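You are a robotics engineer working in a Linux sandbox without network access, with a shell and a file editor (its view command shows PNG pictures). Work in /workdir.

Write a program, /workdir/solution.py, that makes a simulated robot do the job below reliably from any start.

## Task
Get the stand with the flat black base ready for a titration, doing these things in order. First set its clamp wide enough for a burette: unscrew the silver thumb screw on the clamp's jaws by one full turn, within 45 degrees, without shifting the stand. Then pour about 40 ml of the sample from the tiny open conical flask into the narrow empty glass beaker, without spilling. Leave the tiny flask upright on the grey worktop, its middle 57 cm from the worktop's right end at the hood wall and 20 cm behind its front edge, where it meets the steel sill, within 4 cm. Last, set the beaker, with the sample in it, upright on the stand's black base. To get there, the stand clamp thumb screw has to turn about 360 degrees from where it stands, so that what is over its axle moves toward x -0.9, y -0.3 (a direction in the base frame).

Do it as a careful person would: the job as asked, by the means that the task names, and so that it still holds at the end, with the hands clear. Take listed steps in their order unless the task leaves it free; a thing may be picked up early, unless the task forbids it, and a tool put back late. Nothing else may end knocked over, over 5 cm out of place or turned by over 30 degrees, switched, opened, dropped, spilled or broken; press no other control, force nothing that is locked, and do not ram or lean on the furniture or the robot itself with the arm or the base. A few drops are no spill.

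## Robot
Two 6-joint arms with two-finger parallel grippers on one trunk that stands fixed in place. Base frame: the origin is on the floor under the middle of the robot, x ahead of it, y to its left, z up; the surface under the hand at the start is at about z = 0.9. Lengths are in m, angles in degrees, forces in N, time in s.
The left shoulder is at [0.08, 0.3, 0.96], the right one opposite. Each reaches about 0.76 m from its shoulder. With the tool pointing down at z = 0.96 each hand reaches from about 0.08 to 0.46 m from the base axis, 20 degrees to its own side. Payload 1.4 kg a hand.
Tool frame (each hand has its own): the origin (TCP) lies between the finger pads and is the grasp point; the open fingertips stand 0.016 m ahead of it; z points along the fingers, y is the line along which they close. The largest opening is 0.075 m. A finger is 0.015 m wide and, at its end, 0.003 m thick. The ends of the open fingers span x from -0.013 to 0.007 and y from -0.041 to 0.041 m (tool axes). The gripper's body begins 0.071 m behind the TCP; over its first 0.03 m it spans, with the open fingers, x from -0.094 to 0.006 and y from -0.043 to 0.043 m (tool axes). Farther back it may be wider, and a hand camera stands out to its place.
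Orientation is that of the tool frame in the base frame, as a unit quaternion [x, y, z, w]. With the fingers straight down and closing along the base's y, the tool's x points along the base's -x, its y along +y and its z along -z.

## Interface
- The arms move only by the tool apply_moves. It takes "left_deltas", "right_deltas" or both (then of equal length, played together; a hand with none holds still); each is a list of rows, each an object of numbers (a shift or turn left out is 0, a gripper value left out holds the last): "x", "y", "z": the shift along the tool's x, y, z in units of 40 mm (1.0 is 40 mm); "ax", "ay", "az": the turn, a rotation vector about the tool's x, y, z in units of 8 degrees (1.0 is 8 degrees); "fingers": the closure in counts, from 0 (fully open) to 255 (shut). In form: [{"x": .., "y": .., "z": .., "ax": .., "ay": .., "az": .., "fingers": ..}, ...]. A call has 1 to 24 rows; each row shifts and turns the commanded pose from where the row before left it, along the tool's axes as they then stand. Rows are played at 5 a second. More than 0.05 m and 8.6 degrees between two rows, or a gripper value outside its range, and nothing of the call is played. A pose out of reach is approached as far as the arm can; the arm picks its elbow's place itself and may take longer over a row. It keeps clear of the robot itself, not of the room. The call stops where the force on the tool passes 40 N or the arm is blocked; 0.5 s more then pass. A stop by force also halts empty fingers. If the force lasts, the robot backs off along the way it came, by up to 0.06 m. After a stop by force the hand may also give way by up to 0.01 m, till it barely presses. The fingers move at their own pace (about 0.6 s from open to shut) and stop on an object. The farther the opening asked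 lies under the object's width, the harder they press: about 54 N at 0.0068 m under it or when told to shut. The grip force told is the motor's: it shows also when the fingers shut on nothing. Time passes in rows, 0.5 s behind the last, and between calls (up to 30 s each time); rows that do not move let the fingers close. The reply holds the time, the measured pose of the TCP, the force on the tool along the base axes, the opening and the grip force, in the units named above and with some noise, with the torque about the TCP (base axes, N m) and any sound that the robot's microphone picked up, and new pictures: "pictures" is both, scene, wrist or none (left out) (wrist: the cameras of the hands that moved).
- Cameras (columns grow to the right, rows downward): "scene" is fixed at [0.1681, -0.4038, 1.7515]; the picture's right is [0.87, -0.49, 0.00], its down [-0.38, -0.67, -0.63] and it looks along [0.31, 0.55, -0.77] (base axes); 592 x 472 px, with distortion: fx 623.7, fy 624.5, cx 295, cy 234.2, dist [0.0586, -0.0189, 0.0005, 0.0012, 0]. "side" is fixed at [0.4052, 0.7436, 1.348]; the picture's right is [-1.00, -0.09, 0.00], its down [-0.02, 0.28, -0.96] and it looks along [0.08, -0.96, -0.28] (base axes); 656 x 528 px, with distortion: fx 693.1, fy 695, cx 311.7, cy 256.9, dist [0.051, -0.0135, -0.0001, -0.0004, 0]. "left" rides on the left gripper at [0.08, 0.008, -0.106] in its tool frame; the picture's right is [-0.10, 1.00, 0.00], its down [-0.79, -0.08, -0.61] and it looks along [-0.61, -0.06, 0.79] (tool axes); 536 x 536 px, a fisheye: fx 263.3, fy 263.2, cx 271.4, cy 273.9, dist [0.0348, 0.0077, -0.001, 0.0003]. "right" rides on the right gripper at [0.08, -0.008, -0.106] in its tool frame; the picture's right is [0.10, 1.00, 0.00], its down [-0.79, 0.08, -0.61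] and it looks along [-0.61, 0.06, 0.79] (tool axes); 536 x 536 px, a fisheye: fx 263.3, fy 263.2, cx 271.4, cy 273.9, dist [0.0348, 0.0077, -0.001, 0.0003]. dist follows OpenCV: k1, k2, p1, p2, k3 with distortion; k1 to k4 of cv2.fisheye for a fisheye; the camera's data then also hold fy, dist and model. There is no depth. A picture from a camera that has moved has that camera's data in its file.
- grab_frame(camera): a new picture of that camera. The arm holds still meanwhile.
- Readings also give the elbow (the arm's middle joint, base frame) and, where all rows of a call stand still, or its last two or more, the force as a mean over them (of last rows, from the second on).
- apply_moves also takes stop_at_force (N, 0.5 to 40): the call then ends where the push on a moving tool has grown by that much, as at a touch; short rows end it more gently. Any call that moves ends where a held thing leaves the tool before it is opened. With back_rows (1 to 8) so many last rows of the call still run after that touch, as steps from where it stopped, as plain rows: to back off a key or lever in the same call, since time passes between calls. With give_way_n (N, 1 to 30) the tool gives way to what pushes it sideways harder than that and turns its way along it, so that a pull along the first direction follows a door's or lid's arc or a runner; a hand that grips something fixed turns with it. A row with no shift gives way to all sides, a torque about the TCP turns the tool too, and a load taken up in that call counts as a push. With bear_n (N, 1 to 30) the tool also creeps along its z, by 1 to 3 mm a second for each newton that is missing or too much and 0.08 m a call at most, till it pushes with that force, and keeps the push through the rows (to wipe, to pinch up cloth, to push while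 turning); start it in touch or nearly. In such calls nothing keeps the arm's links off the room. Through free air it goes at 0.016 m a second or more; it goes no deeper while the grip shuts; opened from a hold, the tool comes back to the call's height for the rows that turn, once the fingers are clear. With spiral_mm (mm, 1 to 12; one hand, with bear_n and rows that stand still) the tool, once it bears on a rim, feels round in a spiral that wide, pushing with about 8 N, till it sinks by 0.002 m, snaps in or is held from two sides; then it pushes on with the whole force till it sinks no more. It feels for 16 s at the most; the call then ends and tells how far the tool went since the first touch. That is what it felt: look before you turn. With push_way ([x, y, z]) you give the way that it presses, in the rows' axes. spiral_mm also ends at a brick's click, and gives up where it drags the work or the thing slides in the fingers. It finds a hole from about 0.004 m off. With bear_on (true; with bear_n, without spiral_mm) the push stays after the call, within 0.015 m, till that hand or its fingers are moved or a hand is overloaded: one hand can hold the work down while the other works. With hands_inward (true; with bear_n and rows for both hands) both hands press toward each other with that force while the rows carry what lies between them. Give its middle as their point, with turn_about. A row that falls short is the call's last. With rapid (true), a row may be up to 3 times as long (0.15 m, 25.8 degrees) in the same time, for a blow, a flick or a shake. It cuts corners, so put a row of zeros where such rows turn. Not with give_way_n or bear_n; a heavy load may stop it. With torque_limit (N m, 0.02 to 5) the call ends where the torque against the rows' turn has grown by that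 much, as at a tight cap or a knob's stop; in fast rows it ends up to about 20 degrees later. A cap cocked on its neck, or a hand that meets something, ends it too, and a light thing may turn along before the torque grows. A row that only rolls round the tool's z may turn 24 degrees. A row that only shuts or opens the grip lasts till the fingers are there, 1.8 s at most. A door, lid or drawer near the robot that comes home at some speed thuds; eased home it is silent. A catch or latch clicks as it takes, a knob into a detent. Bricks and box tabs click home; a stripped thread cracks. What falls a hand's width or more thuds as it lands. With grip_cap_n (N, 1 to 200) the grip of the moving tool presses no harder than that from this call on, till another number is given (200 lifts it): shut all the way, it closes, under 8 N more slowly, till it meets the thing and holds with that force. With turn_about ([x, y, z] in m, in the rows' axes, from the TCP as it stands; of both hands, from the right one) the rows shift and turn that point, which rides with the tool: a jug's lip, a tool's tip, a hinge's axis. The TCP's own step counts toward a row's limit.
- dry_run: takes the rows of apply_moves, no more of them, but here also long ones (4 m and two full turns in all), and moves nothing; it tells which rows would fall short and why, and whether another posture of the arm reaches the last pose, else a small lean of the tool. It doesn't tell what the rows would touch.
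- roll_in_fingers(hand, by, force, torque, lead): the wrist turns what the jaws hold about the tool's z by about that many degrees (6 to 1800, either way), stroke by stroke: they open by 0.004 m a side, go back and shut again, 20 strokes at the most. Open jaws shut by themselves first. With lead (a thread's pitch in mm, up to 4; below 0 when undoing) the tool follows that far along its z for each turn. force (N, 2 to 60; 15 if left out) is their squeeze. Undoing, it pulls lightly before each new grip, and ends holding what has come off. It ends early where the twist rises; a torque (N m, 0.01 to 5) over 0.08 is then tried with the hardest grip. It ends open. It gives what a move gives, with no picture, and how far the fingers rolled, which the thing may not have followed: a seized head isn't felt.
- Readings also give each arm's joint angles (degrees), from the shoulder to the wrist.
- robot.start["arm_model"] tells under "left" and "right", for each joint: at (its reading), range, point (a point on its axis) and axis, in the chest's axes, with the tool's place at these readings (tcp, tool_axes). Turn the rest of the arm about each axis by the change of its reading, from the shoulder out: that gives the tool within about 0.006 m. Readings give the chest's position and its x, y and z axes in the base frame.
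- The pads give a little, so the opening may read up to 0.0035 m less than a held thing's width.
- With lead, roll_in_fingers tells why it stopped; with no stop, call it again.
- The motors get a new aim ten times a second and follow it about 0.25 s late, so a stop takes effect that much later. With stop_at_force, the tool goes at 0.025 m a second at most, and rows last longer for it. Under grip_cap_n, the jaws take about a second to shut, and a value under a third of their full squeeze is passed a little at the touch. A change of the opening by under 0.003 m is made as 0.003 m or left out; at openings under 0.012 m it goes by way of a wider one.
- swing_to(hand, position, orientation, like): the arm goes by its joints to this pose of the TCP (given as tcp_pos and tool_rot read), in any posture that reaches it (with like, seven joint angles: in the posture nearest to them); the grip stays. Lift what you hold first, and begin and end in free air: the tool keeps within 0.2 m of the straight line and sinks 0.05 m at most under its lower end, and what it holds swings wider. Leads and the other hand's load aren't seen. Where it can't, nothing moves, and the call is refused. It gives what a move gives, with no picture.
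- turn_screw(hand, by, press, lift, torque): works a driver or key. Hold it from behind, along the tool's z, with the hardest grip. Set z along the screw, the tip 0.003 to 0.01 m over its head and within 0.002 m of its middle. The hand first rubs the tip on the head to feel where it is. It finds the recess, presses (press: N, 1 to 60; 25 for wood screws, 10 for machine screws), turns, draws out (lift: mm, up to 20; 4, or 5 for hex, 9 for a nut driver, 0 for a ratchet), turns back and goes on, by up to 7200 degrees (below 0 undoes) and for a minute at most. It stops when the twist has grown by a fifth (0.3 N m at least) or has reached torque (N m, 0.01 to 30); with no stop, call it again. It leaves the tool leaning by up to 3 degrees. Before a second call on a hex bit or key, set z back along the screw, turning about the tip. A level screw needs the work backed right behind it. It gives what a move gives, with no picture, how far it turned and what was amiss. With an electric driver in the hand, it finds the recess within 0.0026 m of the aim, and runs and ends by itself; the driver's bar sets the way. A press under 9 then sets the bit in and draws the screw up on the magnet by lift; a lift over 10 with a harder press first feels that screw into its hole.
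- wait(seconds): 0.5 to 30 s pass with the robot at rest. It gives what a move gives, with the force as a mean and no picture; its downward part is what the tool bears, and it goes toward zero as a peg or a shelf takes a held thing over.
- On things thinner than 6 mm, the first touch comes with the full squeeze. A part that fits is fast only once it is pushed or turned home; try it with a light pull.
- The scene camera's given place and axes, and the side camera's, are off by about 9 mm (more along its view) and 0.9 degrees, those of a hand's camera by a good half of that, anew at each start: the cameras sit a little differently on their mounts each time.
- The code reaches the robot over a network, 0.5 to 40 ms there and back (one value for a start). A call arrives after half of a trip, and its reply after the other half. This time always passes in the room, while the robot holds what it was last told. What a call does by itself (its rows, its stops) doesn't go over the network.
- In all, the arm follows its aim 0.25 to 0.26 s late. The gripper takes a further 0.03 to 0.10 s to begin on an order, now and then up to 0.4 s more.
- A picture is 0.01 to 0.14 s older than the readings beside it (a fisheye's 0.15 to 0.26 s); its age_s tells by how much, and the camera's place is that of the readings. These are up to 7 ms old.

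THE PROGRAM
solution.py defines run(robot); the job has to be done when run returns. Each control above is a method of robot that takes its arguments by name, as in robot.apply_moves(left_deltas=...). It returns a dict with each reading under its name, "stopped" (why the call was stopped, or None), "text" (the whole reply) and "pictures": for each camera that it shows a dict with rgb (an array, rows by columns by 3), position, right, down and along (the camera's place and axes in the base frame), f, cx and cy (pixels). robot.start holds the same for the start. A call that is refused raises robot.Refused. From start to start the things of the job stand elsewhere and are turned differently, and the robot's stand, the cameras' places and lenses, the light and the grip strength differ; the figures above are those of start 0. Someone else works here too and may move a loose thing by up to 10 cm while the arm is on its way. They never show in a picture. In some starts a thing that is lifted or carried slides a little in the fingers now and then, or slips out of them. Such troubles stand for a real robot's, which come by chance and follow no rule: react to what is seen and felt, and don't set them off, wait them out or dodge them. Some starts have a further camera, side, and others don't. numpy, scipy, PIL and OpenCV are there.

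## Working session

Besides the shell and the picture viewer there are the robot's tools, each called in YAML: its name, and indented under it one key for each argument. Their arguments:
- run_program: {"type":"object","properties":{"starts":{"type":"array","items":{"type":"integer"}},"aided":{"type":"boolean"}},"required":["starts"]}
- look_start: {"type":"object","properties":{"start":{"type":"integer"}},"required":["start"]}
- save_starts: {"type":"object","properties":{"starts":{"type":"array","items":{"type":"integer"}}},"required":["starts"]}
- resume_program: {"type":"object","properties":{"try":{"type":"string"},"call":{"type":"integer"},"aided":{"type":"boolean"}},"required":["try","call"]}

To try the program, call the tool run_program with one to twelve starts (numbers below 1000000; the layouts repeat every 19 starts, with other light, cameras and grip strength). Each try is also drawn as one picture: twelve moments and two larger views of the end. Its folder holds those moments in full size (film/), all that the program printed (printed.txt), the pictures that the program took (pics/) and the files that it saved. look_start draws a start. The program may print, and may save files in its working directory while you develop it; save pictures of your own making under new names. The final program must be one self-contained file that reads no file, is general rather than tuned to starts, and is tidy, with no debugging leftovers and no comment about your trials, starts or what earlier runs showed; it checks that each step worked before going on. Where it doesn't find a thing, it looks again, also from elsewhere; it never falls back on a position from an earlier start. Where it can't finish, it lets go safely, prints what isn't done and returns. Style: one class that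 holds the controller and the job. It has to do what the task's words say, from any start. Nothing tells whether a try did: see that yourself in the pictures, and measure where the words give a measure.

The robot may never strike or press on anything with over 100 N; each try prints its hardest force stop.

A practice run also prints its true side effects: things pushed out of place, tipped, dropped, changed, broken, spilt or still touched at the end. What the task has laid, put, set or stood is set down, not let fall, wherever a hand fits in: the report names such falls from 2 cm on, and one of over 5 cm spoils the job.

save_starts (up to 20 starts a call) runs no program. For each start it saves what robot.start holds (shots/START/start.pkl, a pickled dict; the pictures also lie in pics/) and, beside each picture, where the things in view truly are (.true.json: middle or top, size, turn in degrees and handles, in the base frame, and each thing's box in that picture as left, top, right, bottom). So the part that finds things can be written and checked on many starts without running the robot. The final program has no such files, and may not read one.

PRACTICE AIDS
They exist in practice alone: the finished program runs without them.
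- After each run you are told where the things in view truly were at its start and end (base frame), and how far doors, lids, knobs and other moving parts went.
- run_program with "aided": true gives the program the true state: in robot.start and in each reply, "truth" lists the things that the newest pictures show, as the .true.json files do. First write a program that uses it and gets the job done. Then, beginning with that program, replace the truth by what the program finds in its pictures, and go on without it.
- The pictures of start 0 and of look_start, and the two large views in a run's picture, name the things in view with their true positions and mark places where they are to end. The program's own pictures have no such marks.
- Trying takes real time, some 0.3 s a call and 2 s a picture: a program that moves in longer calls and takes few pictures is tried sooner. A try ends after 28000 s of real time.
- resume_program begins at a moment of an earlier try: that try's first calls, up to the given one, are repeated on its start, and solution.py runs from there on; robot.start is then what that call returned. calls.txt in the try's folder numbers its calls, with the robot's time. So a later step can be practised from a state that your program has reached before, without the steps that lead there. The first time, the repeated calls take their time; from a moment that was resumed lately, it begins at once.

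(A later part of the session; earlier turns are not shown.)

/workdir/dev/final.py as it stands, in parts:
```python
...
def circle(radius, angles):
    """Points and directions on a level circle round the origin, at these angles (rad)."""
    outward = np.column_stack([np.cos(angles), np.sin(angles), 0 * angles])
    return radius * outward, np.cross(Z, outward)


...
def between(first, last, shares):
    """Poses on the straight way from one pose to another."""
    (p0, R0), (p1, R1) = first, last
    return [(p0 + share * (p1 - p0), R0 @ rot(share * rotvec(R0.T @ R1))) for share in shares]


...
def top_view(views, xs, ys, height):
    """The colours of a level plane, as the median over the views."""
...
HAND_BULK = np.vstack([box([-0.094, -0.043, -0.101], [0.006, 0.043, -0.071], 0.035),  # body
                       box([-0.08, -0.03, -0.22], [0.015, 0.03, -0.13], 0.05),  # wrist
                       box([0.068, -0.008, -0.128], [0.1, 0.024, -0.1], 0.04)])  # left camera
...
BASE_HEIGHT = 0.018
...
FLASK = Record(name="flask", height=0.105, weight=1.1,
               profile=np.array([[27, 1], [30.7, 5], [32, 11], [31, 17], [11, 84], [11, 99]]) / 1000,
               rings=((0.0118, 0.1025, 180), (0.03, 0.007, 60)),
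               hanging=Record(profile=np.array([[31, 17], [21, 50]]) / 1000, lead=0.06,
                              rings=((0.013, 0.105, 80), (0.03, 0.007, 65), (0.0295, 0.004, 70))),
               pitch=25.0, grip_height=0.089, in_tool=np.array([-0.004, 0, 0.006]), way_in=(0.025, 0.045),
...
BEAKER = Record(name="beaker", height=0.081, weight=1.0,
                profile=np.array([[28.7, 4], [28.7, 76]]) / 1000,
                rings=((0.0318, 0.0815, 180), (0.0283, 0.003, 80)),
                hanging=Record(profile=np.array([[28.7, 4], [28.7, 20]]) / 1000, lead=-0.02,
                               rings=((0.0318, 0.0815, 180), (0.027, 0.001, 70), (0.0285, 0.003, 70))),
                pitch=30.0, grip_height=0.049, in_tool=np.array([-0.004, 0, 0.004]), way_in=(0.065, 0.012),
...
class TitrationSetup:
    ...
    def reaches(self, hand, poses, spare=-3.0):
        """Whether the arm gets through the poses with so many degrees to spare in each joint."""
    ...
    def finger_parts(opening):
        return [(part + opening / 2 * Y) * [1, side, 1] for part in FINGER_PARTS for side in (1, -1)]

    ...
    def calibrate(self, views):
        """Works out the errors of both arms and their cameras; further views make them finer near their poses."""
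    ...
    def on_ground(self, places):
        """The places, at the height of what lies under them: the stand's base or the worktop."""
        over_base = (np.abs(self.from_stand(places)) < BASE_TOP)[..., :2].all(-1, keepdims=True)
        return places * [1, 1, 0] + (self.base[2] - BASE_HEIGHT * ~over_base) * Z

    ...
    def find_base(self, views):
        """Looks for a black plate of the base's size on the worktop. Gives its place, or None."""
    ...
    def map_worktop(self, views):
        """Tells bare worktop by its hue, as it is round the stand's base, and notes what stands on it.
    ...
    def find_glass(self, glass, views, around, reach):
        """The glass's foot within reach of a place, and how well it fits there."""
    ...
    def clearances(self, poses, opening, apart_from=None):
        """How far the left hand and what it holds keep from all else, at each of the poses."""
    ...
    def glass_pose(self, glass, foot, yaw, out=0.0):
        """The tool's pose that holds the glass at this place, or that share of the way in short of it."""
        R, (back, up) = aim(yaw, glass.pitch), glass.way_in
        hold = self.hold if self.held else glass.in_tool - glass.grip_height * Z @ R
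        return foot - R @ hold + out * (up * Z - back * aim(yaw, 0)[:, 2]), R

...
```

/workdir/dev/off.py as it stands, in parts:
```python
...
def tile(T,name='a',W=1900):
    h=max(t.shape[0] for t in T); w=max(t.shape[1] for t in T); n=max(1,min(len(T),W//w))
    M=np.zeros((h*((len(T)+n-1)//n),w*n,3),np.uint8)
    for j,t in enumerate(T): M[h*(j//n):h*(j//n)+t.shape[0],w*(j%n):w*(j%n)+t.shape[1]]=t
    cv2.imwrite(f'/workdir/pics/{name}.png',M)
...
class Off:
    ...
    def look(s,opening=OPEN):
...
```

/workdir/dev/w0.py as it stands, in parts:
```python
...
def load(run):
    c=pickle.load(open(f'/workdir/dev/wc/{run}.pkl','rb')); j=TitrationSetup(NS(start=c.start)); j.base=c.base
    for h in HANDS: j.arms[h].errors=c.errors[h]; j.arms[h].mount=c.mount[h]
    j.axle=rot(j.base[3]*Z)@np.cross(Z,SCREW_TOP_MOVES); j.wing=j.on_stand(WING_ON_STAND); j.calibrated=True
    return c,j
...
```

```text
truly, at the start (base frame, m): stand clamp thumb screw middle [0.557, -0.092, 1.11], turned to 0.0 degrees (shut 0.0, open 720.0); tiny conical flask middle [0.5, 0.162, 0.953], turned 173.0 degrees; narrow beaker middle [0.442, 0.062, 0.941], turned -109.0 degrees; hood worktop middle [0.725, 0.905, 0.885], turned -90.0 degrees; retort stand base top [0.517, -0.087, 0.919], turned -90.0 degrees; pliers middle [0.471, -0.341, 0.907], turned 173.0 degrees; spare hose middle [0.427, -0.26, 0.892]; pliers handle middle [0.457, -0.368, 0.907], turned to -0.0 degrees (shut 0.0, open 24.0); funnel adaptor middle [0.58, -0.329, 1.059], turned -90.0 degrees; filter flask middle [0.58, -0.321, 0.975], turned -90.0 degrees; funnel clamp middle [0.58, -0.366, 1.09], turned -90.0 degrees; white wipe middle [0.492, -0.436, 0.901], its own corners [[0.436, -0.409, 0.901], [0.439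, -0.409, 0.902], [0.548, -0.412, 0.902], [0.545, -0.412, 0.901]], 55% lying open; filter funnel middle [0.58, -0.322, 1.167], turned -62.0 degrees; pump plug middle [0.291, -0.505, 0.985], turned -117.0 degrees; spout cap middle [0.615, -0.414, 1.032], turned -172.0 degrees; cold water valve middle [0.28, -0.501, 1.135], turned to 180.0 degrees (shut 0.0, open 180.0)
truly, at the end (base frame, m): stand clamp thumb screw middle [0.557, -0.092, 1.11], turned to 354.5 degrees (shut 0.0, open 720.0); tiny conical flask middle [0.608, 0.102, 0.953], turned 157.0 degrees; narrow beaker middle [0.502, -0.082, 0.961], turned -139.0 degrees; hood worktop middle [0.725, 0.905, 0.885], turned -90.0 degrees; retort stand base top [0.517, -0.087, 0.919], turned -90.0 degrees; cold water valve middle [0.28, -0.501, 1.135], turned to 180.0 degrees (shut 0.0, open 180.0); air valve middle [0.28, -0.501, 1.209], turned to -0.0 degrees (shut 0.0, open 180.0); heat knob middle [0.429, 0.335, 0.966], turned to 0.0 degrees (shut 0.0, open 270.0); stir knob middle [0.429, 0.24, 0.966], turned to 90.0 degrees (shut 0.0, open 270.0); nitrogen valve middle [0.28, -0.501, 1.279], turned to -0.0 degrees (shut 0.0, open 180.0); pump plug middle [0.291, -0.505, 0.985], turned -117.0 degrees; spare hose middle [0.427, -0.26, 0.892]; pliers middle [0.471, -0.341, 0.907], turned 173.0 degrees; pliers handle middle [0.457, -0.368, 0.907], turned to -0.0 degrees (shut 0.0, open 24.0); large flask middle [0.548, 0.29, 1.101], turned -104.0 degrees; thermometer middle [0.548, 0.286, 1.166], turned -135.0 degrees
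truly, parts that move: stand clamp thumb screw turns from 0 (shut) to 720 (open) degrees: 0 at the start, 0 to 354.5 on the way, 354.5 at the end; pliers handle turns from 0 (shut) to 24 (open) degrees: -0 at the start, -0 to -0 on the way, -0 at the end; cold water valve turns from 0 (shut) to 180 (open) degrees: 180 at the start, 180 to 180 on the way, 180 at the end; nitrogen valve turns from 0 (shut) to 180 (open) degrees: -0 at the start, -0 to -0 on the way, -0 at the end; stir knob turns from 0 (shut) to 270 (open) degrees: 90 at the start, 90 to 90 on the way, 90 at the end; heat knob turns from 0 (shut) to 270 (open) degrees: 0 at the start, 0 to 0 on the way, 0 at the end; air valve turns from 0 (shut) to 180 (open) degrees: -0 at the start, -0 to -0 on the way, -0 at the end; stand clamp jaw turns from 0 (shut) to 55 (open) degrees: 0.1 at the start, 0.1 to 0.1 on the way, 0.1 at the end
Done; the beaker shows about 38 ml.

start 265: the program ran to its end; ended at 649 s after 393 calls; force stops 0; side effects: none; picture: runs/039_start265/film.png
truly, at the start (base frame, m): stand clamp thumb screw middle [0.557, -0.092, 1.11], turned to 0.0 degrees (shut 0.0, open 720.0); tiny conical flask middle [0.478, 0.146, 0.953], turned -14.0 degrees; narrow beaker middle [0.469, 0.056, 0.941], turned -99.0 degrees; hood worktop middle [0.725, 0.905, 0.885], turned -90.0 degrees; retort stand base top [0.517, -0.087, 0.919], turned -90.0 degrees; pliers middle [0.471, -0.341, 0.907], turned 173.0 degrees; spare hose middle [0.427, -0.26, 0.892]; pliers handle middle [0.457, -0.368, 0.907], turned to -0.0 degrees (shut 0.0, open 24.0); funnel adaptor middle [0.58, -0.329, 1.059], turned -90.0 degrees; filter flask middle [0.58, -0.321, 0.975],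 turned -90.0 degrees; funnel clamp middle [0.58, -0.366, 1.09], turned -90.0 degrees; white wipe middle [0.492, -0.436, 0.901], its own corners [[0.436, -0.409, 0.901], [0.439, -0.409, 0.902], [0.548, -0.412, 0.902], [0.545, -0.412, 0.901]], 55% lying open; filter funnel middle [0.58, -0.322, 1.167], turned -62.0 degrees; pump plug middle [0.291, -0.505, 0.985], turned -117.0 degrees; heat knob middle [0.429, 0.335, 0.966], turned to 0.0 degrees (shut 0.0, open 270.0); spout cap middle [0.615, -0.414, 1.032], turned -172.0 degrees
truly, at the end (base frame, m): stand clamp thumb screw middle [0.557, -0.092, 1.11], turned to 359.3 degrees (shut 0.0, open 720.0); tiny conical flask middle [0.612, 0.106, 0.953], turned -19.0 degrees; narrow beaker middle [0.505, -0.08, 0.961], turned -99.0 degrees; hood worktop middle [0.725, 0.905, 0.885], turned -90.0 degrees; retort stand base top [0.517, -0.087, 0.919], turned -90.0 degrees; cold water valve middle [0.28, -0.501, 1.135], turned to 180.0 degrees (shut 0.0, open 180.0); air valve middle [0.28, -0.501, 1.209], turned to -0.0 degrees (shut 0.0, open 180.0); heat knob middle [0.429, 0.335, 0.966], turned to 0.0 degrees (shut 0.0, open 270.0); nitrogen valve middle [0.28, -0.501, 1.279], turned to -0.0 degrees (shut 0.0, open 180.0); pump plug middle [0.291, -0.505, 0.985], turned -117.0 degrees; stir knob middle [0.429, 0.24, 0.966], turned to 90.0 degrees (shut 0.0, open 270.0); spare hose middle [0.427, -0.26, 0.892]; pliers middle [0.471, -0.341, 0.907], turned 173.0 degrees; pliers handle middle [0.457, -0.368, 0.907], turned to -0.0 degrees (shut 0.0, open 24.0); large flask middle [0.548, 0.29, 1.101], turned -104.0 degrees; thermometer middle [0.548, 0.286, 1.166], turned -135.0 degrees
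truly, parts that move: stand clamp thumb screw turns from 0 (shut) to 720 (open) degrees: 0 at the start, 0 to 359.3 on the way, 359.3 at the end; pliers handle turns from 0 (shut) to 24 (open) degrees: -0 at the start, -0 to -0 on the way, -0 at the end; heat knob turns from 0 (shut) to 270 (open) degrees: 0 at the start, 0 to 0 on the way, 0 at the end; cold water valve turns from 0 (shut) to 180 (open) degrees: 180 at the start, 180 to 180 on the way, 180 at the end; air valve turns from 0 (shut) to 180 (open) degrees: -0 at the start, -0 to -0 on the way, -0 at the end; stir knob turns from 0 (shut) to 270 (open) degrees: 90 at the start, 90 to 90 on the way, 90 at the end; stand clamp jaw turns from 0 (shut) to 55 (open) degrees: 0.1 at the start, 0.1 to 0.1 on the way, 0.1 at the end; hotplate power switch turns from -11 (shut) to 11 (open) degrees: 11 at the start, 11 to 11 on the way, 11 at the end
Done; the beaker shows about 42 ml.

start 266: the program ran to its end; ended at 632 s after 386 calls; force stops 0; side effects: none; picture: runs/039_start266/film.png
truly, at the start (base frame, m): stand clamp thumb screw middle [0.557, -0.092, 1.11], turned to 0.0 degrees (shut 0.0, open 720.0); tiny conical flask middle [0.46, 0.15, 0.953], turned -90.0 degrees; narrow beaker middle [0.447, 0.059, 0.941], turned -32.0 degrees; hood worktop middle [0.725, 0.905, 0.885], turned -90.0 degrees; retort stand base top [0.517, -0.087, 0.919], turned -90.0 degrees; heat knob middle [0.429, 0.335, 0.966], turned to 0.0 degrees (shut 0.0, open 270.0); pliers middle [0.471, -0.341, 0.907], turned 173.0 degrees; spare hose middle [0.427, -0.26, 0.892]; stir knob middle [0.429, 0.24, 0.966], turned to 90.0 degrees (shut 0.0, open 270.0); pliers handle middle [0.457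, -0.368, 0.907], turned to -0.0 degrees (shut 0.0, open 24.0); funnel adaptor middle [0.58, -0.329, 1.059], turned -90.0 degrees; filter flask middle [0.58, -0.321, 0.975], turned -90.0 degrees; funnel clamp middle [0.58, -0.366, 1.09], turned -90.0 degrees; white wipe middle [0.492, -0.436, 0.901], its own corners [[0.436, -0.409, 0.901], [0.439, -0.409, 0.902], [0.548, -0.412, 0.902], [0.545, -0.412, 0.901]], 55% lying open; filter funnel middle [0.58, -0.322, 1.167], turned -62.0 degrees; hotplate stirrer middle [0.513, 0.288, 1.15], turned -90.0 degrees
truly, at the end (base frame, m): stand clamp thumb screw middle [0.557, -0.092, 1.11], turned to 355.5 degrees (shut 0.0, open 720.0); tiny conical flask middle [0.612, 0.108, 0.953], turned -94.0 degrees; narrow beaker middle [0.501, -0.083, 0.961], turned -33.0 degrees; hood worktop middle [0.725, 0.905, 0.885], turned -90.0 degrees; retort stand base top [0.517, -0.087, 0.919], turned -90.0 degrees; cold water valve middle [0.28, -0.501, 1.135], turned to 180.0 degrees (shut 0.0, open 180.0); air valve middle [0.28, -0.501, 1.209], turned to -0.0 degrees (shut 0.0, open 180.0); heat knob middle [0.429, 0.335, 0.966], turned to 0.0 degrees (shut 0.0, open 270.0); stir knob middle [0.429, 0.24, 0.966], turned to 90.0 degrees (shut 0.0, open 270.0); pump plug middle [0.291, -0.505, 0.985], turned -117.0 degrees; nitrogen valve middle [0.28, -0.501, 1.279], turned to -0.0 degrees (shut 0.0, open 180.0); spare hose middle [0.427, -0.26, 0.892]; large flask middle [0.548, 0.29, 1.101], turned -104.0 degrees; thermometer middle [0.548, 0.286, 1.166], turned -135.0 degrees; pliers handle middle [0.457, -0.368, 0.907], turned to -0.0 degrees (shut 0.0, open 24.0); pliers middle [0.471, -0.341, 0.907], turned 173.0 degrees
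truly, parts that move: stand clamp thumb screw turns from 0 (shut) to 720 (open) degrees: 0 at the start, 0 to 355.5 on the way, 355.5 at the end; heat knob turns from 0 (shut) to 270 (open) degrees: 0 at the start, 0 to 0 on the way, 0 at the end; stir knob turns from 0 (shut) to 270 (open) degrees: 90 at the start, 90 to 90 on the way, 90 at the end; pliers handle turns from 0 (shut) to 24 (open) degrees: -0 at the start, -0 to -0 on the way, -0 at the end; cold water valve turns from 0 (shut) to 180 (open) degrees: 180 at the start, 180 to 180 on the way, 180 at the end; air valve turns from 0 (shut) to 180 (open) degrees: -0 at the start, -0 to -0 on the way, -0 at the end; stand clamp jaw turns from 0 (shut) to 55 (open) degrees: 0.1 at the start, 0.1 to 0.1 on the way, 0.1 at the end; hotplate power switch turns from -11 (shut) to 11 (open) degrees: 11 at the start, 11 to 11 on the way, 11 at the end
Done; the beaker shows about 40 ml.

start 267: the program ran to its end; ended at 614 s after 379 calls; force stops 0; side effects: none; picture: runs/039_start267/film.png
truly, at the start (base frame, m): stand clamp thumb screw middle [0.607, -0.142, 1.11], turned to 0.0 degrees (shut 0.0, open 720.0); tiny conical flask middle [0.51, 0.1, 0.953], turned -90.0 degrees; narrow beaker middle [0.49, 0.012, 0.941], turned 2.0 degrees; hood worktop middle [0.775, 0.855, 0.885], turned -90.0 degrees; retort stand base top [0.567, -0.137, 0.919], turned -90.0 degrees; spare hose middle [0.477, -0.312, 0.892]; stir knob middle [0.479, 0.19, 0.966], turned to 90.0 degrees (shut 0.0, open 270.0); pliers middle [0.521, -0.391, 0.907], turned 173.0 degrees; pliers handle middle [0.507, -0.418, 0.907], turned to -0.0 degrees (shut 0.0, open 24.0); pump plug middle [0.341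, -0.555, 0.985], turned -117.0 degrees; hotplate stirrer middle [0.563, 0.238, 1.15], turned -90.0 degrees; white wipe middle [0.542, -0.486, 0.901], its own corners [[0.486, -0.459, 0.901], [0.489, -0.459, 0.902], [0.598, -0.462, 0.902], [0.595, -0.462, 0.901]], 55% lying open; filter flask middle [0.63, -0.371, 0.975], turned -90.0 degrees; retort stand middle [0.579, -0.115, 1.21], turned -90.0 degrees; large flask middle [0.598, 0.24, 1.101], turned -104.0 degrees; cold water valve middle [0.33, -0.551, 1.135], turned to 180.0 degrees (shut 0.0, open 180.0)
truly, at the end (base frame, m): stand clamp thumb screw middle [0.607, -0.142, 1.11], turned to 356.8 degrees (shut 0.0, open 720.0); tiny conical flask middle [0.65, 0.056, 0.953], turned -87.0 degrees; narrow beaker middle [0.553, -0.133, 0.961], turned 2.0 degrees; hood worktop middle [0.775, 0.855, 0.885], turned -90.0 degrees; retort stand base top [0.567, -0.137, 0.919], turned -90.0 degrees; cold water valve middle [0.33, -0.551, 1.135], turned to 180.0 degrees (shut 0.0, open 180.0); heat knob middle [0.479, 0.285, 0.966], turned to 0.0 degrees (shut 0.0, open 270.0); air valve middle [0.33, -0.551, 1.209], turned to -0.0 degrees (shut 0.0, open 180.0); stir knob middle [0.479, 0.19, 0.966], turned to 90.0 degrees (shut 0.0, open 270.0); nitrogen valve middle [0.33, -0.551, 1.279], turned to -0.0 degrees (shut 0.0, open 180.0); pump plug middle [0.341, -0.555, 0.985], turned -117.0 degrees; spare hose middle [0.477, -0.312, 0.892]; pliers middle [0.521, -0.391, 0.907], turned 173.0 degrees; pliers handle middle [0.507, -0.418, 0.907], turned to -0.0 degrees (shut 0.0, open 24.0); large flask middle [0.598, 0.24, 1.101], turned -104.0 degrees; thermometer middle [0.598, 0.236, 1.166], turned -135.0 degrees
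truly, parts that move: stand clamp thumb screw turns from 0 (shut) to 720 (open) degrees: 0 at the start, 0 to 356.8 on the way, 356.8 at the end; stir knob turns from 0 (shut) to 270 (open) degrees: 90 at the start, 90 to 90 on the way, 90 at the end; pliers handle turns from 0 (shut) to 24 (open) degrees: -0 at the start, -0 to -0 on the way, -0 at the end; cold water valve turns from 0 (shut) to 180 (open) degrees: 180 at the start, 180 to 180 on the way, 180 at the end; air valve turns from 0 (shut) to 180 (open) degrees: -0 at the start, -0 to -0 on the way, -0 at the end; nitrogen valve turns from 0 (shut) to 180 (open) degrees: -0 at the start, -0 to -0 on the way, -0 at the end; heat knob turns from 0 (shut) to 270 (open) degrees: 0 at the start, 0 to 0 on the way, 0 at the end; stand clamp jaw turns from 0 (shut) to 55 (open) degrees: 0.1 at the start, 0.1 to 0.1 on the way, 0.1 at the end
Done; the beaker shows about 44 ml.

start 268: the program ran to its end; ended at 648 s after 389 calls; force stops 0; side effects: none; picture: runs/039_start268/film.png
truly, at the start (base frame, m): stand clamp thumb screw middle [0.607, -0.042, 1.11], turned to 0.0 degrees (shut 0.0, open 720.0); tiny conical flask middle [0.514, 0.205, 0.953], turned 108.0 degrees; narrow beaker middle [0.478, 0.106, 0.941], turned -178.0 degrees; hood worktop middle [0.775, 0.955, 0.885], turned -90.0 degrees; retort stand base top [0.567, -0.037, 0.919], turned -90.0 degrees; pump plug middle [0.341, -0.455, 0.985], turned -117.0 degrees; spare hose middle [0.477, -0.21, 0.892]; stir knob middle [0.479, 0.29, 0.966], turned to 90.0 degrees (shut 0.0, open 270.0); pliers handle middle [0.507, -0.318, 0.907], turned to -0.0 degrees (shut 0.0, open 24.0); pliers middle [0.521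, -0.291, 0.907], turned 173.0 degrees; heat knob middle [0.479, 0.385, 0.966], turned to 0.0 degrees (shut 0.0, open 270.0); white wipe middle [0.542, -0.386, 0.901], its own corners [[0.486, -0.359, 0.901], [0.489, -0.359, 0.902], [0.598, -0.362, 0.902], [0.595, -0.362, 0.901]], 55% lying open; hotplate stirrer middle [0.563, 0.338, 1.15], turned -90.0 degrees; cold water valve middle [0.33, -0.451, 1.135], turned to 180.0 degrees (shut 0.0, open 180.0); vacuum hose middle [0.366, -0.531, 0.707]; filter flask middle [0.63, -0.271, 0.975], turned -90.0 degrees
truly, at the end (base frame, m): stand clamp thumb screw middle [0.607, -0.042, 1.11], turned to 352.7 degrees (shut 0.0, open 720.0); tiny conical flask middle [0.65, 0.167, 0.953], turned 108.0 degrees; narrow beaker middle [0.561, -0.032, 0.961], turned 161.0 degrees; hood worktop middle [0.775, 0.955, 0.885], turned -90.0 degrees; retort stand base top [0.567, -0.037, 0.919], turned -90.0 degrees; cold water valve middle [0.33, -0.451, 1.135], turned to 180.0 degrees (shut 0.0, open 180.0); air valve middle [0.33, -0.451, 1.209], turned to -0.0 degrees (shut 0.0, open 180.0); pump plug middle [0.341, -0.455, 0.985], turned -117.0 degrees; nitrogen valve middle [0.33, -0.451, 1.279], turned to -0.0 degrees (shut 0.0, open 180.0); stir knob middle [0.479, 0.29, 0.966], turned to 90.0 degrees (shut 0.0, open 270.0); heat knob middle [0.479, 0.385, 0.966], turned to 0.0 degrees (shut 0.0, open 270.0); spare hose middle [0.477, -0.21, 0.892]; pliers handle middle [0.507, -0.318, 0.907], turned to -0.0 degrees (shut 0.0, open 24.0); pliers middle [0.521, -0.291, 0.907], turned 173.0 degrees; second hood grey valve middle [0.346, -0.635, 1.108], turned to 0.0 degrees (shut 0.0, open 180.0); second hood black valve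 middle [0.346, -0.635, 1.186], turned to 0.0 degrees (shut 0.0, open 180.0)
truly, parts that move: stand clamp thumb screw turns from 0 (shut) to 720 (open) degrees: 0 at the start, 0 to 352.7 on the way, 352.7 at the end; stir knob turns from 0 (shut) to 270 (open) degrees: 90 at the start, 90 to 90 on the way, 90 at the end; pliers handle turns from 0 (shut) to 24 (open) degrees: -0 at the start, -0 to -0 on the way, -0 at the end; heat knob turns from 0 (shut) to 270 (open) degrees: 0 at the start, 0 to 0 on the way, 0 at the end; cold water valve turns from 0 (shut) to 180 (open) degrees: 180 at the start, 180 to 180 on the way, 180 at the end; air valve turns from 0 (shut) to 180 (open) degrees: -0 at the start, -0 to -0 on the way, -0 at the end; nitrogen valve turns from 0 (shut) to 180 (open) degrees: -0 at the start, -0 to -0 on the way, -0 at the end; stand clamp jaw turns from 0 (shut) to 55 (open) degrees: 0.1 at the start, 0.1 to 0.1 on the way, 0.1 at the end
Done; the beaker shows about 39 ml.

start 269: the program ran to its end; ended at 638 s after 386 calls; force stops 0; side effects: none; picture: runs/039_start269/film.png
truly, at the start (base frame, m): stand clamp thumb screw middle [0.557, -0.092, 1.11], turned to 0.0 degrees (shut 0.0, open 720.0); tiny conical flask middle [0.517, 0.15, 0.953], turned 113.0 degrees; narrow beaker middle [0.447, 0.055, 0.941], turned -4.0 degrees; hood worktop middle [0.725, 0.905, 0.885], turned -90.0 degrees; retort stand base top [0.517, -0.087, 0.919], turned -90.0 degrees; pliers middle [0.471, -0.341, 0.907], turned 173.0 degrees; spare hose middle [0.427, -0.26, 0.892]; pliers handle middle [0.457, -0.368, 0.907], turned to -0.0 degrees (shut 0.0, open 24.0); funnel adaptor middle [0.58, -0.329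, 1.059], turned -90.0 degrees; filter flask middle [0.58, -0.321, 0.975], turned -90.0 degrees; funnel clamp middle [0.58, -0.366, 1.09], turned -90.0 degrees; white wipe middle [0.492, -0.436, 0.901], its own corners [[0.436, -0.409, 0.901], [0.439, -0.409, 0.902], [0.548, -0.412, 0.902], [0.545, -0.412, 0.901]], 55% lying open; filter funnel middle [0.58, -0.322, 1.167], turned -62.0 degrees; pump plug middle [0.291, -0.505, 0.985], turned -117.0 degrees; spout cap middle [0.615, -0.414, 1.032], turned -172.0 degrees; heat knob middle [0.429, 0.335, 0.966], turned to 0.0 degrees (shut 0.0, open 270.0)
truly, at the end (base frame, m): stand clamp thumb screw middle [0.557, -0.092, 1.11], turned to 355.7 degrees (shut 0.0, open 720.0); tiny conical flask middle [0.606, 0.102, 0.953], turned 106.0 degrees; narrow beaker middle [0.505, -0.084, 0.961], turned -4.0 degrees; hood worktop middle [0.725, 0.905, 0.885], turned -90.0 degrees; retort stand base top [0.517, -0.087, 0.919], turned -90.0 degrees; cold water valve middle [0.28, -0.501, 1.135], turned to 180.0 degrees (shut 0.0, open 180.0); air valve middle [0.28, -0.501, 1.209], turned to -0.0 degrees (shut 0.0, open 180.0); heat knob middle [0.429, 0.335, 0.966], turned to 0.0 degrees (shut 0.0, open 270.0); stir knob middle [0.429, 0.24, 0.966], turned to 90.0 degrees (shut 0.0, open 270.0); nitrogen valve middle [0.28, -0.501, 1.279], turned to -0.0 degrees (shut 0.0, open 180.0); pump plug middle [0.291, -0.505, 0.985], turned -117.0 degrees; spare hose middle [0.427, -0.26, 0.892]; pliers middle [0.471, -0.341, 0.907], turned 173.0 degrees; large flask middle [0.548, 0.29, 1.101], turned -104.0 degrees; pliers handle middle [0.457, -0.368, 0.907], turned to -0.0 degrees (shut 0.0, open 24.0); thermometer middle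 [0.548, 0.286, 1.166], turned -135.0 degrees
truly, parts that move: stand clamp thumb screw turns from 0 (shut) to 720 (open) degrees: 0 at the start, 0 to 355.7 on the way, 355.7 at the end; pliers handle turns from 0 (shut) to 24 (open) degrees: -0 at the start, -0 to -0 on the way, -0 at the end; heat knob turns from 0 (shut) to 270 (open) degrees: 0 at the start, 0 to 0 on the way, 0 at the end; air valve turns from 0 (shut) to 180 (open) degrees: -0 at the start, -0 to -0 on the way, -0 at the end; nitrogen valve turns from 0 (shut) to 180 (open) degrees: -0 at the start, -0 to -0 on the way, -0 at the end; stir knob turns from 0 (shut) to 270 (open) degrees: 90 at the start, 90 to 90 on the way, 90 at the end; cold water valve turns from 0 (shut) to 180 (open) degrees: 180 at the start, 180 to 180 on the way, 180 at the end; stand clamp jaw turns from 0 (shut) to 55 (open) degrees: 0.1 at the start, 0.1 to 0.1 on the way, 0.1 at the end
Done; the beaker shows about 38 ml.

start 270: the program ran to its end; ended at 621 s after 374 calls; force stops 0; side effects: none; picture: runs/039_start270/film.png
truly, at the start (base frame, m): stand clamp thumb screw middle [0.557, -0.192, 1.11], turned to 0.0 degrees (shut 0.0, open 720.0); tiny conical flask middle [0.481, 0.051, 0.953], turned -65.0 degrees; narrow beaker middle [0.474, -0.044, 0.941], turned -76.0 degrees; hood worktop middle [0.725, 0.805, 0.885], turned -90.0 degrees; retort stand base top [0.517, -0.187, 0.919], turned -90.0 degrees; heat knob middle [0.429, 0.235, 0.966], turned to 0.0 degrees (shut 0.0, open 270.0); pump plug middle [0.291, -0.605, 0.985], turned -117.0 degrees; cold water valve middle [0.28, -0.601, 1.135], turned to 180.0 degrees (shut 0.0, open 180.0); stir knob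 middle [0.429, 0.14, 0.966], turned to 90.0 degrees (shut 0.0, open 270.0); air valve middle [0.28, -0.601, 1.209], turned to -0.0 degrees (shut 0.0, open 180.0); pliers handle middle [0.457, -0.468, 0.907], turned to -0.0 degrees (shut 0.0, open 24.0); spare hose middle [0.427, -0.36, 0.892]; hotplate stirrer middle [0.513, 0.188, 1.15], turned -90.0 degrees; pliers middle [0.471, -0.441, 0.907], turned 173.0 degrees; large flask middle [0.548, 0.19, 1.101], turned -104.0 degrees; nitrogen valve middle [0.28, -0.601, 1.279], turned to -0.0 degrees (shut 0.0, open 180.0)
truly, at the end (base frame, m): stand clamp thumb screw middle [0.557, -0.192, 1.11], turned to 354.4 degrees (shut 0.0, open 720.0); tiny conical flask middle [0.609, 0.008, 0.953], turned -79.0 degrees; narrow beaker middle [0.507, -0.183, 0.961], turned -85.0 degrees; hood worktop middle [0.725, 0.805, 0.885], turned -90.0 degrees; retort stand base top [0.517, -0.187, 0.919], turned -90.0 degrees; heat knob middle [0.429, 0.235, 0.966], turned to 0.0 degrees (shut 0.0, open 270.0); stir knob middle [0.429, 0.14, 0.966], turned to 90.0 degrees (shut 0.0, open 270.0); spare hose middle [0.427, -0.36, 0.892]; stand clamp jaw middle [0.527, -0.174, 1.109], turned to 0.1 degrees (shut 0.0, open 55.0); cold water valve middle [0.28, -0.601, 1.135], turned to 180.0 degrees (shut 0.0, open 180.0); air valve middle [0.28, -0.601, 1.209], turned to -0.0 degrees (shut 0.0, open 180.0); large flask middle [0.548, 0.19, 1.101], turned -104.0 degrees; thermometer middle [0.548, 0.186, 1.166], turned -135.0 degrees; pliers middle [0.471, -0.441, 0.907], turned 173.0 degrees; nitrogen valve middle [0.28, -0.601, 1.279], turned to -0.0 degrees (shut 0.0, open 180.0); pump plug middle [0.291, -0.605, 0.985], turned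 -117.0 degrees
truly, parts that move: stand clamp thumb screw turns from 0 (shut) to 720 (open) degrees: 0 at the start, 0 to 354.4 on the way, 354.4 at the end; heat knob turns from 0 (shut) to 270 (open) degrees: 0 at the start, 0 to 0 on the way, 0 at the end; cold water valve turns from 0 (shut) to 180 (open) degrees: 180 at the start, 180 to 180 on the way, 180 at the end; stir knob turns from 0 (shut) to 270 (open) degrees: 90 at the start, 90 to 90 on the way, 90 at the end; air valve turns from 0 (shut) to 180 (open) degrees: -0 at the start, -0 to -0 on the way, -0 at the end; pliers handle turns from 0 (shut) to 24 (open) degrees: -0 at the start, -0 to -0 on the way, -0 at the end; nitrogen valve turns from 0 (shut) to 180 (open) degrees: -0 at the start, -0 to -0 on the way, -0 at the end; stand clamp jaw turns from 0 (shut) to 55 (open) degrees: 0.1 at the start, 0.1 to 0.1 on the way, 0.1 at the end
Done; the beaker shows about 40 ml.

start 271: the program ran to its end; ended at 686 s after 425 calls; force stops 0; side effects: none; picture: runs/039_start271/film.png
truly, at the start (base frame, m): stand clamp thumb screw middle [0.607, -0.042, 1.11], turned to 0.0 degrees (shut 0.0, open 720.0); tiny conical flask middle [0.51, 0.2, 0.953], turned -90.0 degrees; narrow beaker middle [0.498, 0.118, 0.941], turned 173.0 degrees; hood worktop middle [0.775, 0.955, 0.885], turned -90.0 degrees; retort stand base top [0.567, -0.037, 0.919], turned -90.0 degrees; stir knob middle [0.479, 0.29, 0.966], turned to 90.0 degrees (shut 0.0, open 270.0); pump plug middle [0.341, -0.455, 0.985], turned -117.0 degrees; spare hose middle [0.477, -0.21, 0.892]; pliers handle middle [0.507, -0.318, 0.907], turned to -0.0 degrees (shut 0.0, open 24.0); heat knob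 middle [0.479, 0.385, 0.966], turned to 0.0 degrees (shut 0.0, open 270.0); pliers middle [0.521, -0.291, 0.907], turned 173.0 degrees; white wipe middle [0.542, -0.386, 0.901], its own corners [[0.486, -0.359, 0.901], [0.489, -0.359, 0.902], [0.598, -0.362, 0.902], [0.595, -0.362, 0.901]], 55% lying open; hotplate stirrer middle [0.563, 0.338, 1.15], turned -90.0 degrees; cold water valve middle [0.33, -0.451, 1.135], turned to 180.0 degrees (shut 0.0, open 180.0); vacuum hose middle [0.366, -0.531, 0.706]; filter flask middle [0.63, -0.271, 0.975], turned -90.0 degrees
truly, at the end (base frame, m): stand clamp thumb screw middle [0.607, -0.042, 1.11], turned to 353.3 degrees (shut 0.0, open 720.0); tiny conical flask middle [0.657, 0.163, 0.953], turned -102.0 degrees; narrow beaker middle [0.552, -0.03, 0.961], turned 173.0 degrees; hood worktop middle [0.775, 0.955, 0.885], turned -90.0 degrees; retort stand base top [0.567, -0.037, 0.919], turned -90.0 degrees; cold water valve middle [0.33, -0.451, 1.135], turned to 180.0 degrees (shut 0.0, open 180.0); air valve middle [0.33, -0.451, 1.209], turned to -0.0 degrees (shut 0.0, open 180.0); nitrogen valve middle [0.33, -0.451, 1.279], turned to -0.0 degrees (shut 0.0, open 180.0); pump plug middle [0.341, -0.455, 0.985], turned -117.0 degrees; stir knob middle [0.479, 0.29, 0.966], turned to 90.0 degrees (shut 0.0, open 270.0); heat knob middle [0.479, 0.385, 0.966], turned to 0.0 degrees (shut 0.0, open 270.0); spare hose middle [0.477, -0.21, 0.892]; pliers handle middle [0.507, -0.318, 0.907], turned to -0.0 degrees (shut 0.0, open 24.0); second hood grey valve middle [0.346, -0.635, 1.108], turned to 0.0 degrees (shut 0.0, open 180.0); pliers middle [0.521, -0.291, 0.907], turned 173.0 degrees; second hood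 black valve middle [0.346, -0.635, 1.186], turned to 0.0 degrees (shut 0.0, open 180.0)
truly, parts that move: stand clamp thumb screw turns from 0 (shut) to 720 (open) degrees: 0 at the start, 0 to 353.3 on the way, 353.3 at the end; stir knob turns from 0 (shut) to 270 (open) degrees: 90 at the start, 90 to 90 on the way, 90 at the end; pliers handle turns from 0 (shut) to 24 (open) degrees: -0 at the start, -0 to -0 on the way, -0 at the end; heat knob turns from 0 (shut) to 270 (open) degrees: 0 at the start, 0 to 0 on the way, 0 at the end; cold water valve turns from 0 (shut) to 180 (open) degrees: 180 at the start, 180 to 180 on the way, 180 at the end; air valve turns from 0 (shut) to 180 (open) degrees: -0 at the start, -0 to -0 on the way, -0 at the end; nitrogen valve turns from 0 (shut) to 180 (open) degrees: -0 at the start, -0 to -0 on the way, -0 at the end; stand clamp jaw turns from 0 (shut) to 55 (open) degrees: 0.1 at the start, 0.1 to 0.1 on the way, 0.1 at the end
Beginning the step anew, since the flask has slid in the fingers.
Done; the beaker shows about 38 ml.

start 272: the program ran to its end; ended at 695 s after 420 calls; force stops 0; side effects: none; picture: runs/039_start272/film.png
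truly, at the start (base frame, m): stand clamp thumb screw middle [0.607, -0.142, 1.11], turned to 0.0 degrees (shut 0.0, open 720.0); tiny conical flask middle [0.578, 0.11, 0.953], turned -3.0 degrees; narrow beaker middle [0.491, 0.031, 0.941], turned -20.0 degrees; hood worktop middle [0.775, 0.855, 0.885], turned -90.0 degrees; retort stand base top [0.567, -0.137, 0.919], turned -90.0 degrees; spare hose middle [0.477, -0.318, 0.891]; heat knob middle [0.479, 0.285, 0.966], turned to 0.0 degrees (shut 0.0, open 270.0); stir knob middle [0.479, 0.19, 0.966], turned to 90.0 degrees (shut 0.0, open 270.0); pliers middle [0.521, -0.391, 0.907], turned 173.0 degrees; pliers handle middle [0.507, -0.418, 0.907], turned to -0.0 degrees (shut 0.0, open 24.0); pump plug middle [0.341, -0.555, 0.985], turned -117.0 degrees; hotplate stirrer middle [0.563, 0.238, 1.15], turned -90.0 degrees; white wipe middle [0.542, -0.486, 0.901], its own corners [[0.486, -0.459, 0.901], [0.489, -0.459, 0.902], [0.598, -0.462, 0.902], [0.595, -0.462, 0.901]], 55% lying open; filter flask middle [0.63, -0.371, 0.975], turned -90.0 degrees; retort stand middle [0.579, -0.115, 1.21], turned -90.0 degrees; large flask middle [0.598, 0.24, 1.101], turned -104.0 degrees
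truly, at the end (base frame, m): stand clamp thumb screw middle [0.607, -0.142, 1.11], turned to 354.3 degrees (shut 0.0, open 720.0); tiny conical flask middle [0.662, 0.054, 0.953], turned -9.0 degrees; narrow beaker middle [0.552, -0.131, 0.961], turned -19.0 degrees; hood worktop middle [0.775, 0.855, 0.885], turned -90.0 degrees; retort stand base top [0.567, -0.137, 0.919], turned -90.0 degrees; cold water valve middle [0.33, -0.551, 1.135], turned to 180.0 degrees (shut 0.0, open 180.0); air valve middle [0.33, -0.551, 1.209], turned to -0.0 degrees (shut 0.0, open 180.0); heat knob middle [0.479, 0.285, 0.966], turned to 0.0 degrees (shut 0.0, open 270.0); stir knob middle [0.479, 0.19, 0.966], turned to 90.0 degrees (shut 0.0, open 270.0); nitrogen valve middle [0.33, -0.551, 1.279], turned to -0.0 degrees (shut 0.0, open 180.0); pump plug middle [0.341, -0.555, 0.985], turned -117.0 degrees; spare hose middle [0.477, -0.318, 0.891]; pliers middle [0.521, -0.391, 0.907], turned 173.0 degrees; large flask middle [0.598, 0.24, 1.101], turned -104.0 degrees; pliers handle middle [0.507, -0.418, 0.907], turned to -0.0 degrees (shut 0.0, open 24.0); thermometer middle [0.598, 0.236, 1.166], turned -135.0 degrees
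truly, parts that move: stand clamp thumb screw turns from 0 (shut) to 720 (open) degrees: 0 at the start, 0 to 354.3 on the way, 354.3 at the end; heat knob turns from 0 (shut) to 270 (open) degrees: 0 at the start, 0 to 0 on the way, 0 at the end; stir knob turns from 0 (shut) to 270 (open) degrees: 90 at the start, 90 to 90 on the way, 90 at the end; pliers handle turns from 0 (shut) to 24 (open) degrees: -0 at the start, -0 to -0 on the way, -0 at the end; cold water valve turns from 0 (shut) to 180 (open) degrees: 180 at the start, 180 to 180 on the way, 180 at the end; air valve turns from 0 (shut) to 180 (open) degrees: -0 at the start, -0 to -0 on the way, -0 at the end; nitrogen valve turns from 0 (shut) to 180 (open) degrees: -0 at the start, -0 to -0 on the way, -0 at the end; stand clamp jaw turns from 0 (shut) to 55 (open) degrees: 0.1 at the start, 0.1 to 0.1 on the way, 0.1 at the end
Done; the beaker shows about 41 ml.
```

```bash
cd /workdir/dev; export OMP_NUM_THREADS=1; cat t79.py; cat rp.py | head -60; ls ../runs/039_start262/pics | grep png | tr '\n' ' '; python3 - <<'E'
from off import *
fs=sorted(glob.glob('/workdir/runs/039_start262/pics/*left.png'))[-3:]
tile([cv2.imread(f)[::-1,::-1].copy() for f in fs])
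E
```

```text
from off import *
import sys
st=sys.argv[1]; run=sys.argv[2]; most=int(sys.argv[3]) if len(sys.argv)>3 else 5
o=Off(f'{run}_start{st}',pickle.load(open(f'/workdir/shots/{st}/start.pkl','rb'))); j=o.j
V=[o.look() for _ in range(16)]; j.calibrate(V); j.base=j.find_base(V); j.axle=rot(j.base[3]*Z)@np.cross(Z,SCREW_TOP_MOVES); j.wing=j.on_stand(WING_ON_STAND)
T=[]; A=np.column_stack([np.cross(j.axle,Z),j.axle,Z])
while o.n<len(o.files) and 'right' in o.files[o.n] and len(T)<most:
    v=o.look(0.03); o.n-=1
    if np.linalg.norm(j.modelled_pose('right',v.q)[0]-j.wing)<0.06: o.n+=3; continue
    V=[o.look() for _ in range(6)]
    if not T: j.calibrate(V)
    m,a,s=j.locate_wing(V,0.008); print('SURVEY',V[0].call,a,round(s,2),((m-j.wing)*1000).round(1),m); j.wing=m
    T.append([crop(v,m,3,(200,150),m+box_outline(np.zeros(3),WING,turn(Y,a),(v.p-m)@A)[0]@A.T,1.3,f'{v.call} {a}') for v in V])
tile(sum(T,[]),W=1200)
import pickle,glob,sys,os,numpy as np
def rundir(run): return sorted(glob.glob(f'/workdir/runs/{run}*'))[0] if not os.path.isdir(f'/workdir/runs/{run}') else f'/workdir/runs/{run}'
def readlog(run):
    f=open(rundir(run)+'/log.pkl','rb'); start=pickle.load(f); L=[]
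    while True:
        try: L.append(pickle.load(f))
        except EOFError: return start,L
class End(BaseException): pass
class Replay:
    class Refused(Exception): pass
    def __init__(s,run): s.start,s.L=readlog(run); s.n=0
    def __getattr__(s,name):
        if name.startswith('__'): raise AttributeError(name)
        def f(**kw):
            if s.n>=len(s.L) or s.L[s.n][0]!=name: raise End(f'call {s.n} {name}')
            s.n+=1; return s.L[s.n-1][2]
        return f
000_left.png 000_right.png 000_scene.png 000_side.png 006_left.png 009_left.png 013_left.png 017_left.png 020_left.png 024_left.png 028_left.png 031_left.png 036_right.png 040_right.png 043_right.png 047_right.png 050_right.png 054_right.png 058_right.png 061_right.png 069_right.png 073_right.png 076_right.png 080_right.png 083_right.png 087_right.png 105_right.png 108_right.png 112_right.png 115_right.png 119_right.png 122_right.png 138_right.png 142_right.png 145_right.png 148_right.png 152_right.png 155_right.png 172_right.png 176_right.png 179_right.png 182_right.png 185_right.png 189_right.png 205_right.png 208_right.png 211_right.png 214_right.png 217_right.png 221_right.png 230_left.png 233_left.png 237_left.png 
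```

View /workdir/pics/a.png

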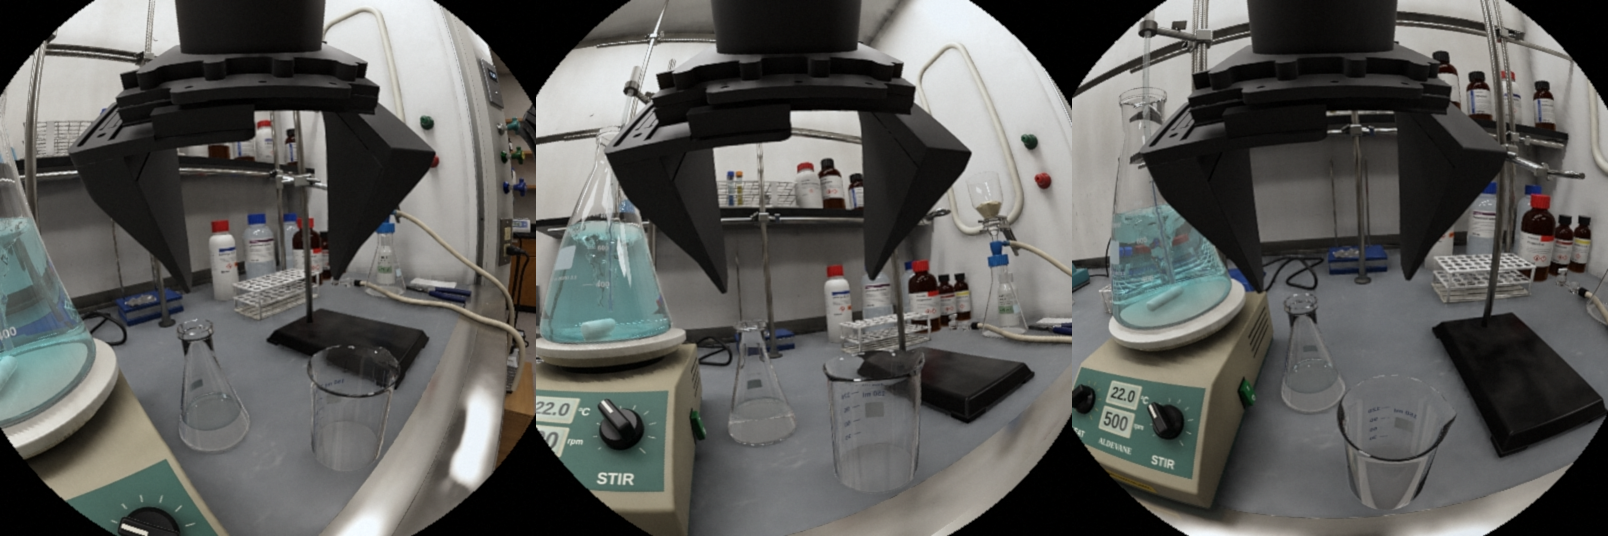

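save_starts:
  starts: [262]

```text
shots/262: start.pkl, pics/000_scene.true.json, pics/000_right.true.json, pics/000_left.true.json, pics/000_side.true.json
```

```bash
cd /workdir/dev; export OMP_NUM_THREADS=1; cat > t90.py <<'E'
from off import *
def rebuild(st,run):
    p=f'/workdir/shots/{st}/start.pkl'
    o=Off(f'{run}_start{st}',pickle.load(open(p,'rb'))); j=o.j
    V=[o.look() for _ in range(16)]; j.calibrate(V); j.base=j.find_base(V); j.corner=j.map_worktop(V)
    W=[o.look() for _ in range(6)]; j.calibrate(W)
    while 'right' in o.files[o.n]: o.n+=1
    G=[o.look() for _ in range(3)]; j.calibrate(G)
    mid=j.on_ground(j.base[:3]+0.17*Y); j.feet={g.name:j.find_glass(g,G,mid,0.21)[0] for g in (FLASK,BEAKER)}
    q=G[-1].q; j.read_joints=lambda h:q
    return j,V
def way_in(j,glass,yaw):
    foot=j.feet[glass.name]
    before, halfway, there = (j.glass_pose(glass, foot, yaw, out) for out in (1.0, 0.5, 0.0))
    over = np.r_[before[0][:2], foot[2] + 0.17], before[1]
    return [over, *between(over, before, [0.5]), before, halfway, there]
if __name__=='__main__':
    j,V=rebuild(sys.argv[1],sys.argv[2]); print(j.base,j.corner,j.feet)
    for yaw in range(-35,21,5):
        w=way_in(j,FLASK,yaw); print(yaw,(j.clearances(w,FLASK.opening,FLASK)*1000).round(1),[j.reaches('left',w,spare=s) for s in (12,6,2)])
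    xs,ys=np.arange(0.3,0.75,0.0007),np.arange(-0.2,0.45,0.0007)
    im=np.nan_to_num(top_view(V,xs,ys,j.base[2]-BASE_HEIGHT))[...,::-1].astype(np.uint8).copy()
    px=lambda P:(int((P[1]-ys[0])/0.0007),int((P[0]-xs[0])/0.0007))
    D=j.surroundings.data
    for P in D[np.argsort(D[:,2])]:
        h=P[2]-0.9; cv2.circle(im,px(P),2,(0,255,0) if h<0.03 else (0,255,255) if h<0.11 else (0,128,255) if h<0.16 else (0,0,255),-1)
    for f in j.feet.values(): cv2.circle(im,px(f),int(0.03/0.0007),(255,0,0),1)
    p,R=way_in(j,FLASK,-10)[-1]
    for P in p+np.vstack([HAND_BULK]+j.finger_parts(0.06))@R.T: cv2.circle(im,px(P),2,(255,0,255),-1)
    cv2.imwrite('/workdir/pics/a.png',im[::-1,::-1])
E
python3 t90.py 262 039
```

```text
[ 0.5298 -0.0793  0.9149 -0.0329] [ 0.4068 -0.4743  0.8969] {'flask': array([0.5383, 0.1397, 0.8949]), 'beaker': array([0.4413, 0.0812, 0.8969])}
-35 [19.5  7.9  2.8  5.3  1.1] [True, True, True]
-30 [28.1 15.6  3.5  5.5  2.1] [True, True, True]
-25 [33.6 23.7 11.2  5.1  2.1] [True, True, True]
-20 [40.  28.  18.5  8.4  6.3] [True, True, True]
-15 [40.  32.5 24.8  9.2  3. ] [True, True, True]
-10 [40.  36.6 30.1 10.1  3.2] [True, True, True]
-5 [40.  39.9 33.9 12.   3.1] [True, True, True]
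0 [40.  40.  36.6 13.9  2.7] [True, True, True]
5 [40.  40.  33.3 13.3  1.6] [True, True, True]
10 [38.6 36.1 30.5 11.8  1.7] [True, True, True]
15 [38.6 29.2 29.1  8.  -2.4] [True, True, True]
20 [ 38.6  23.9  23.9   8.  -11.1] [True, True, True]
```

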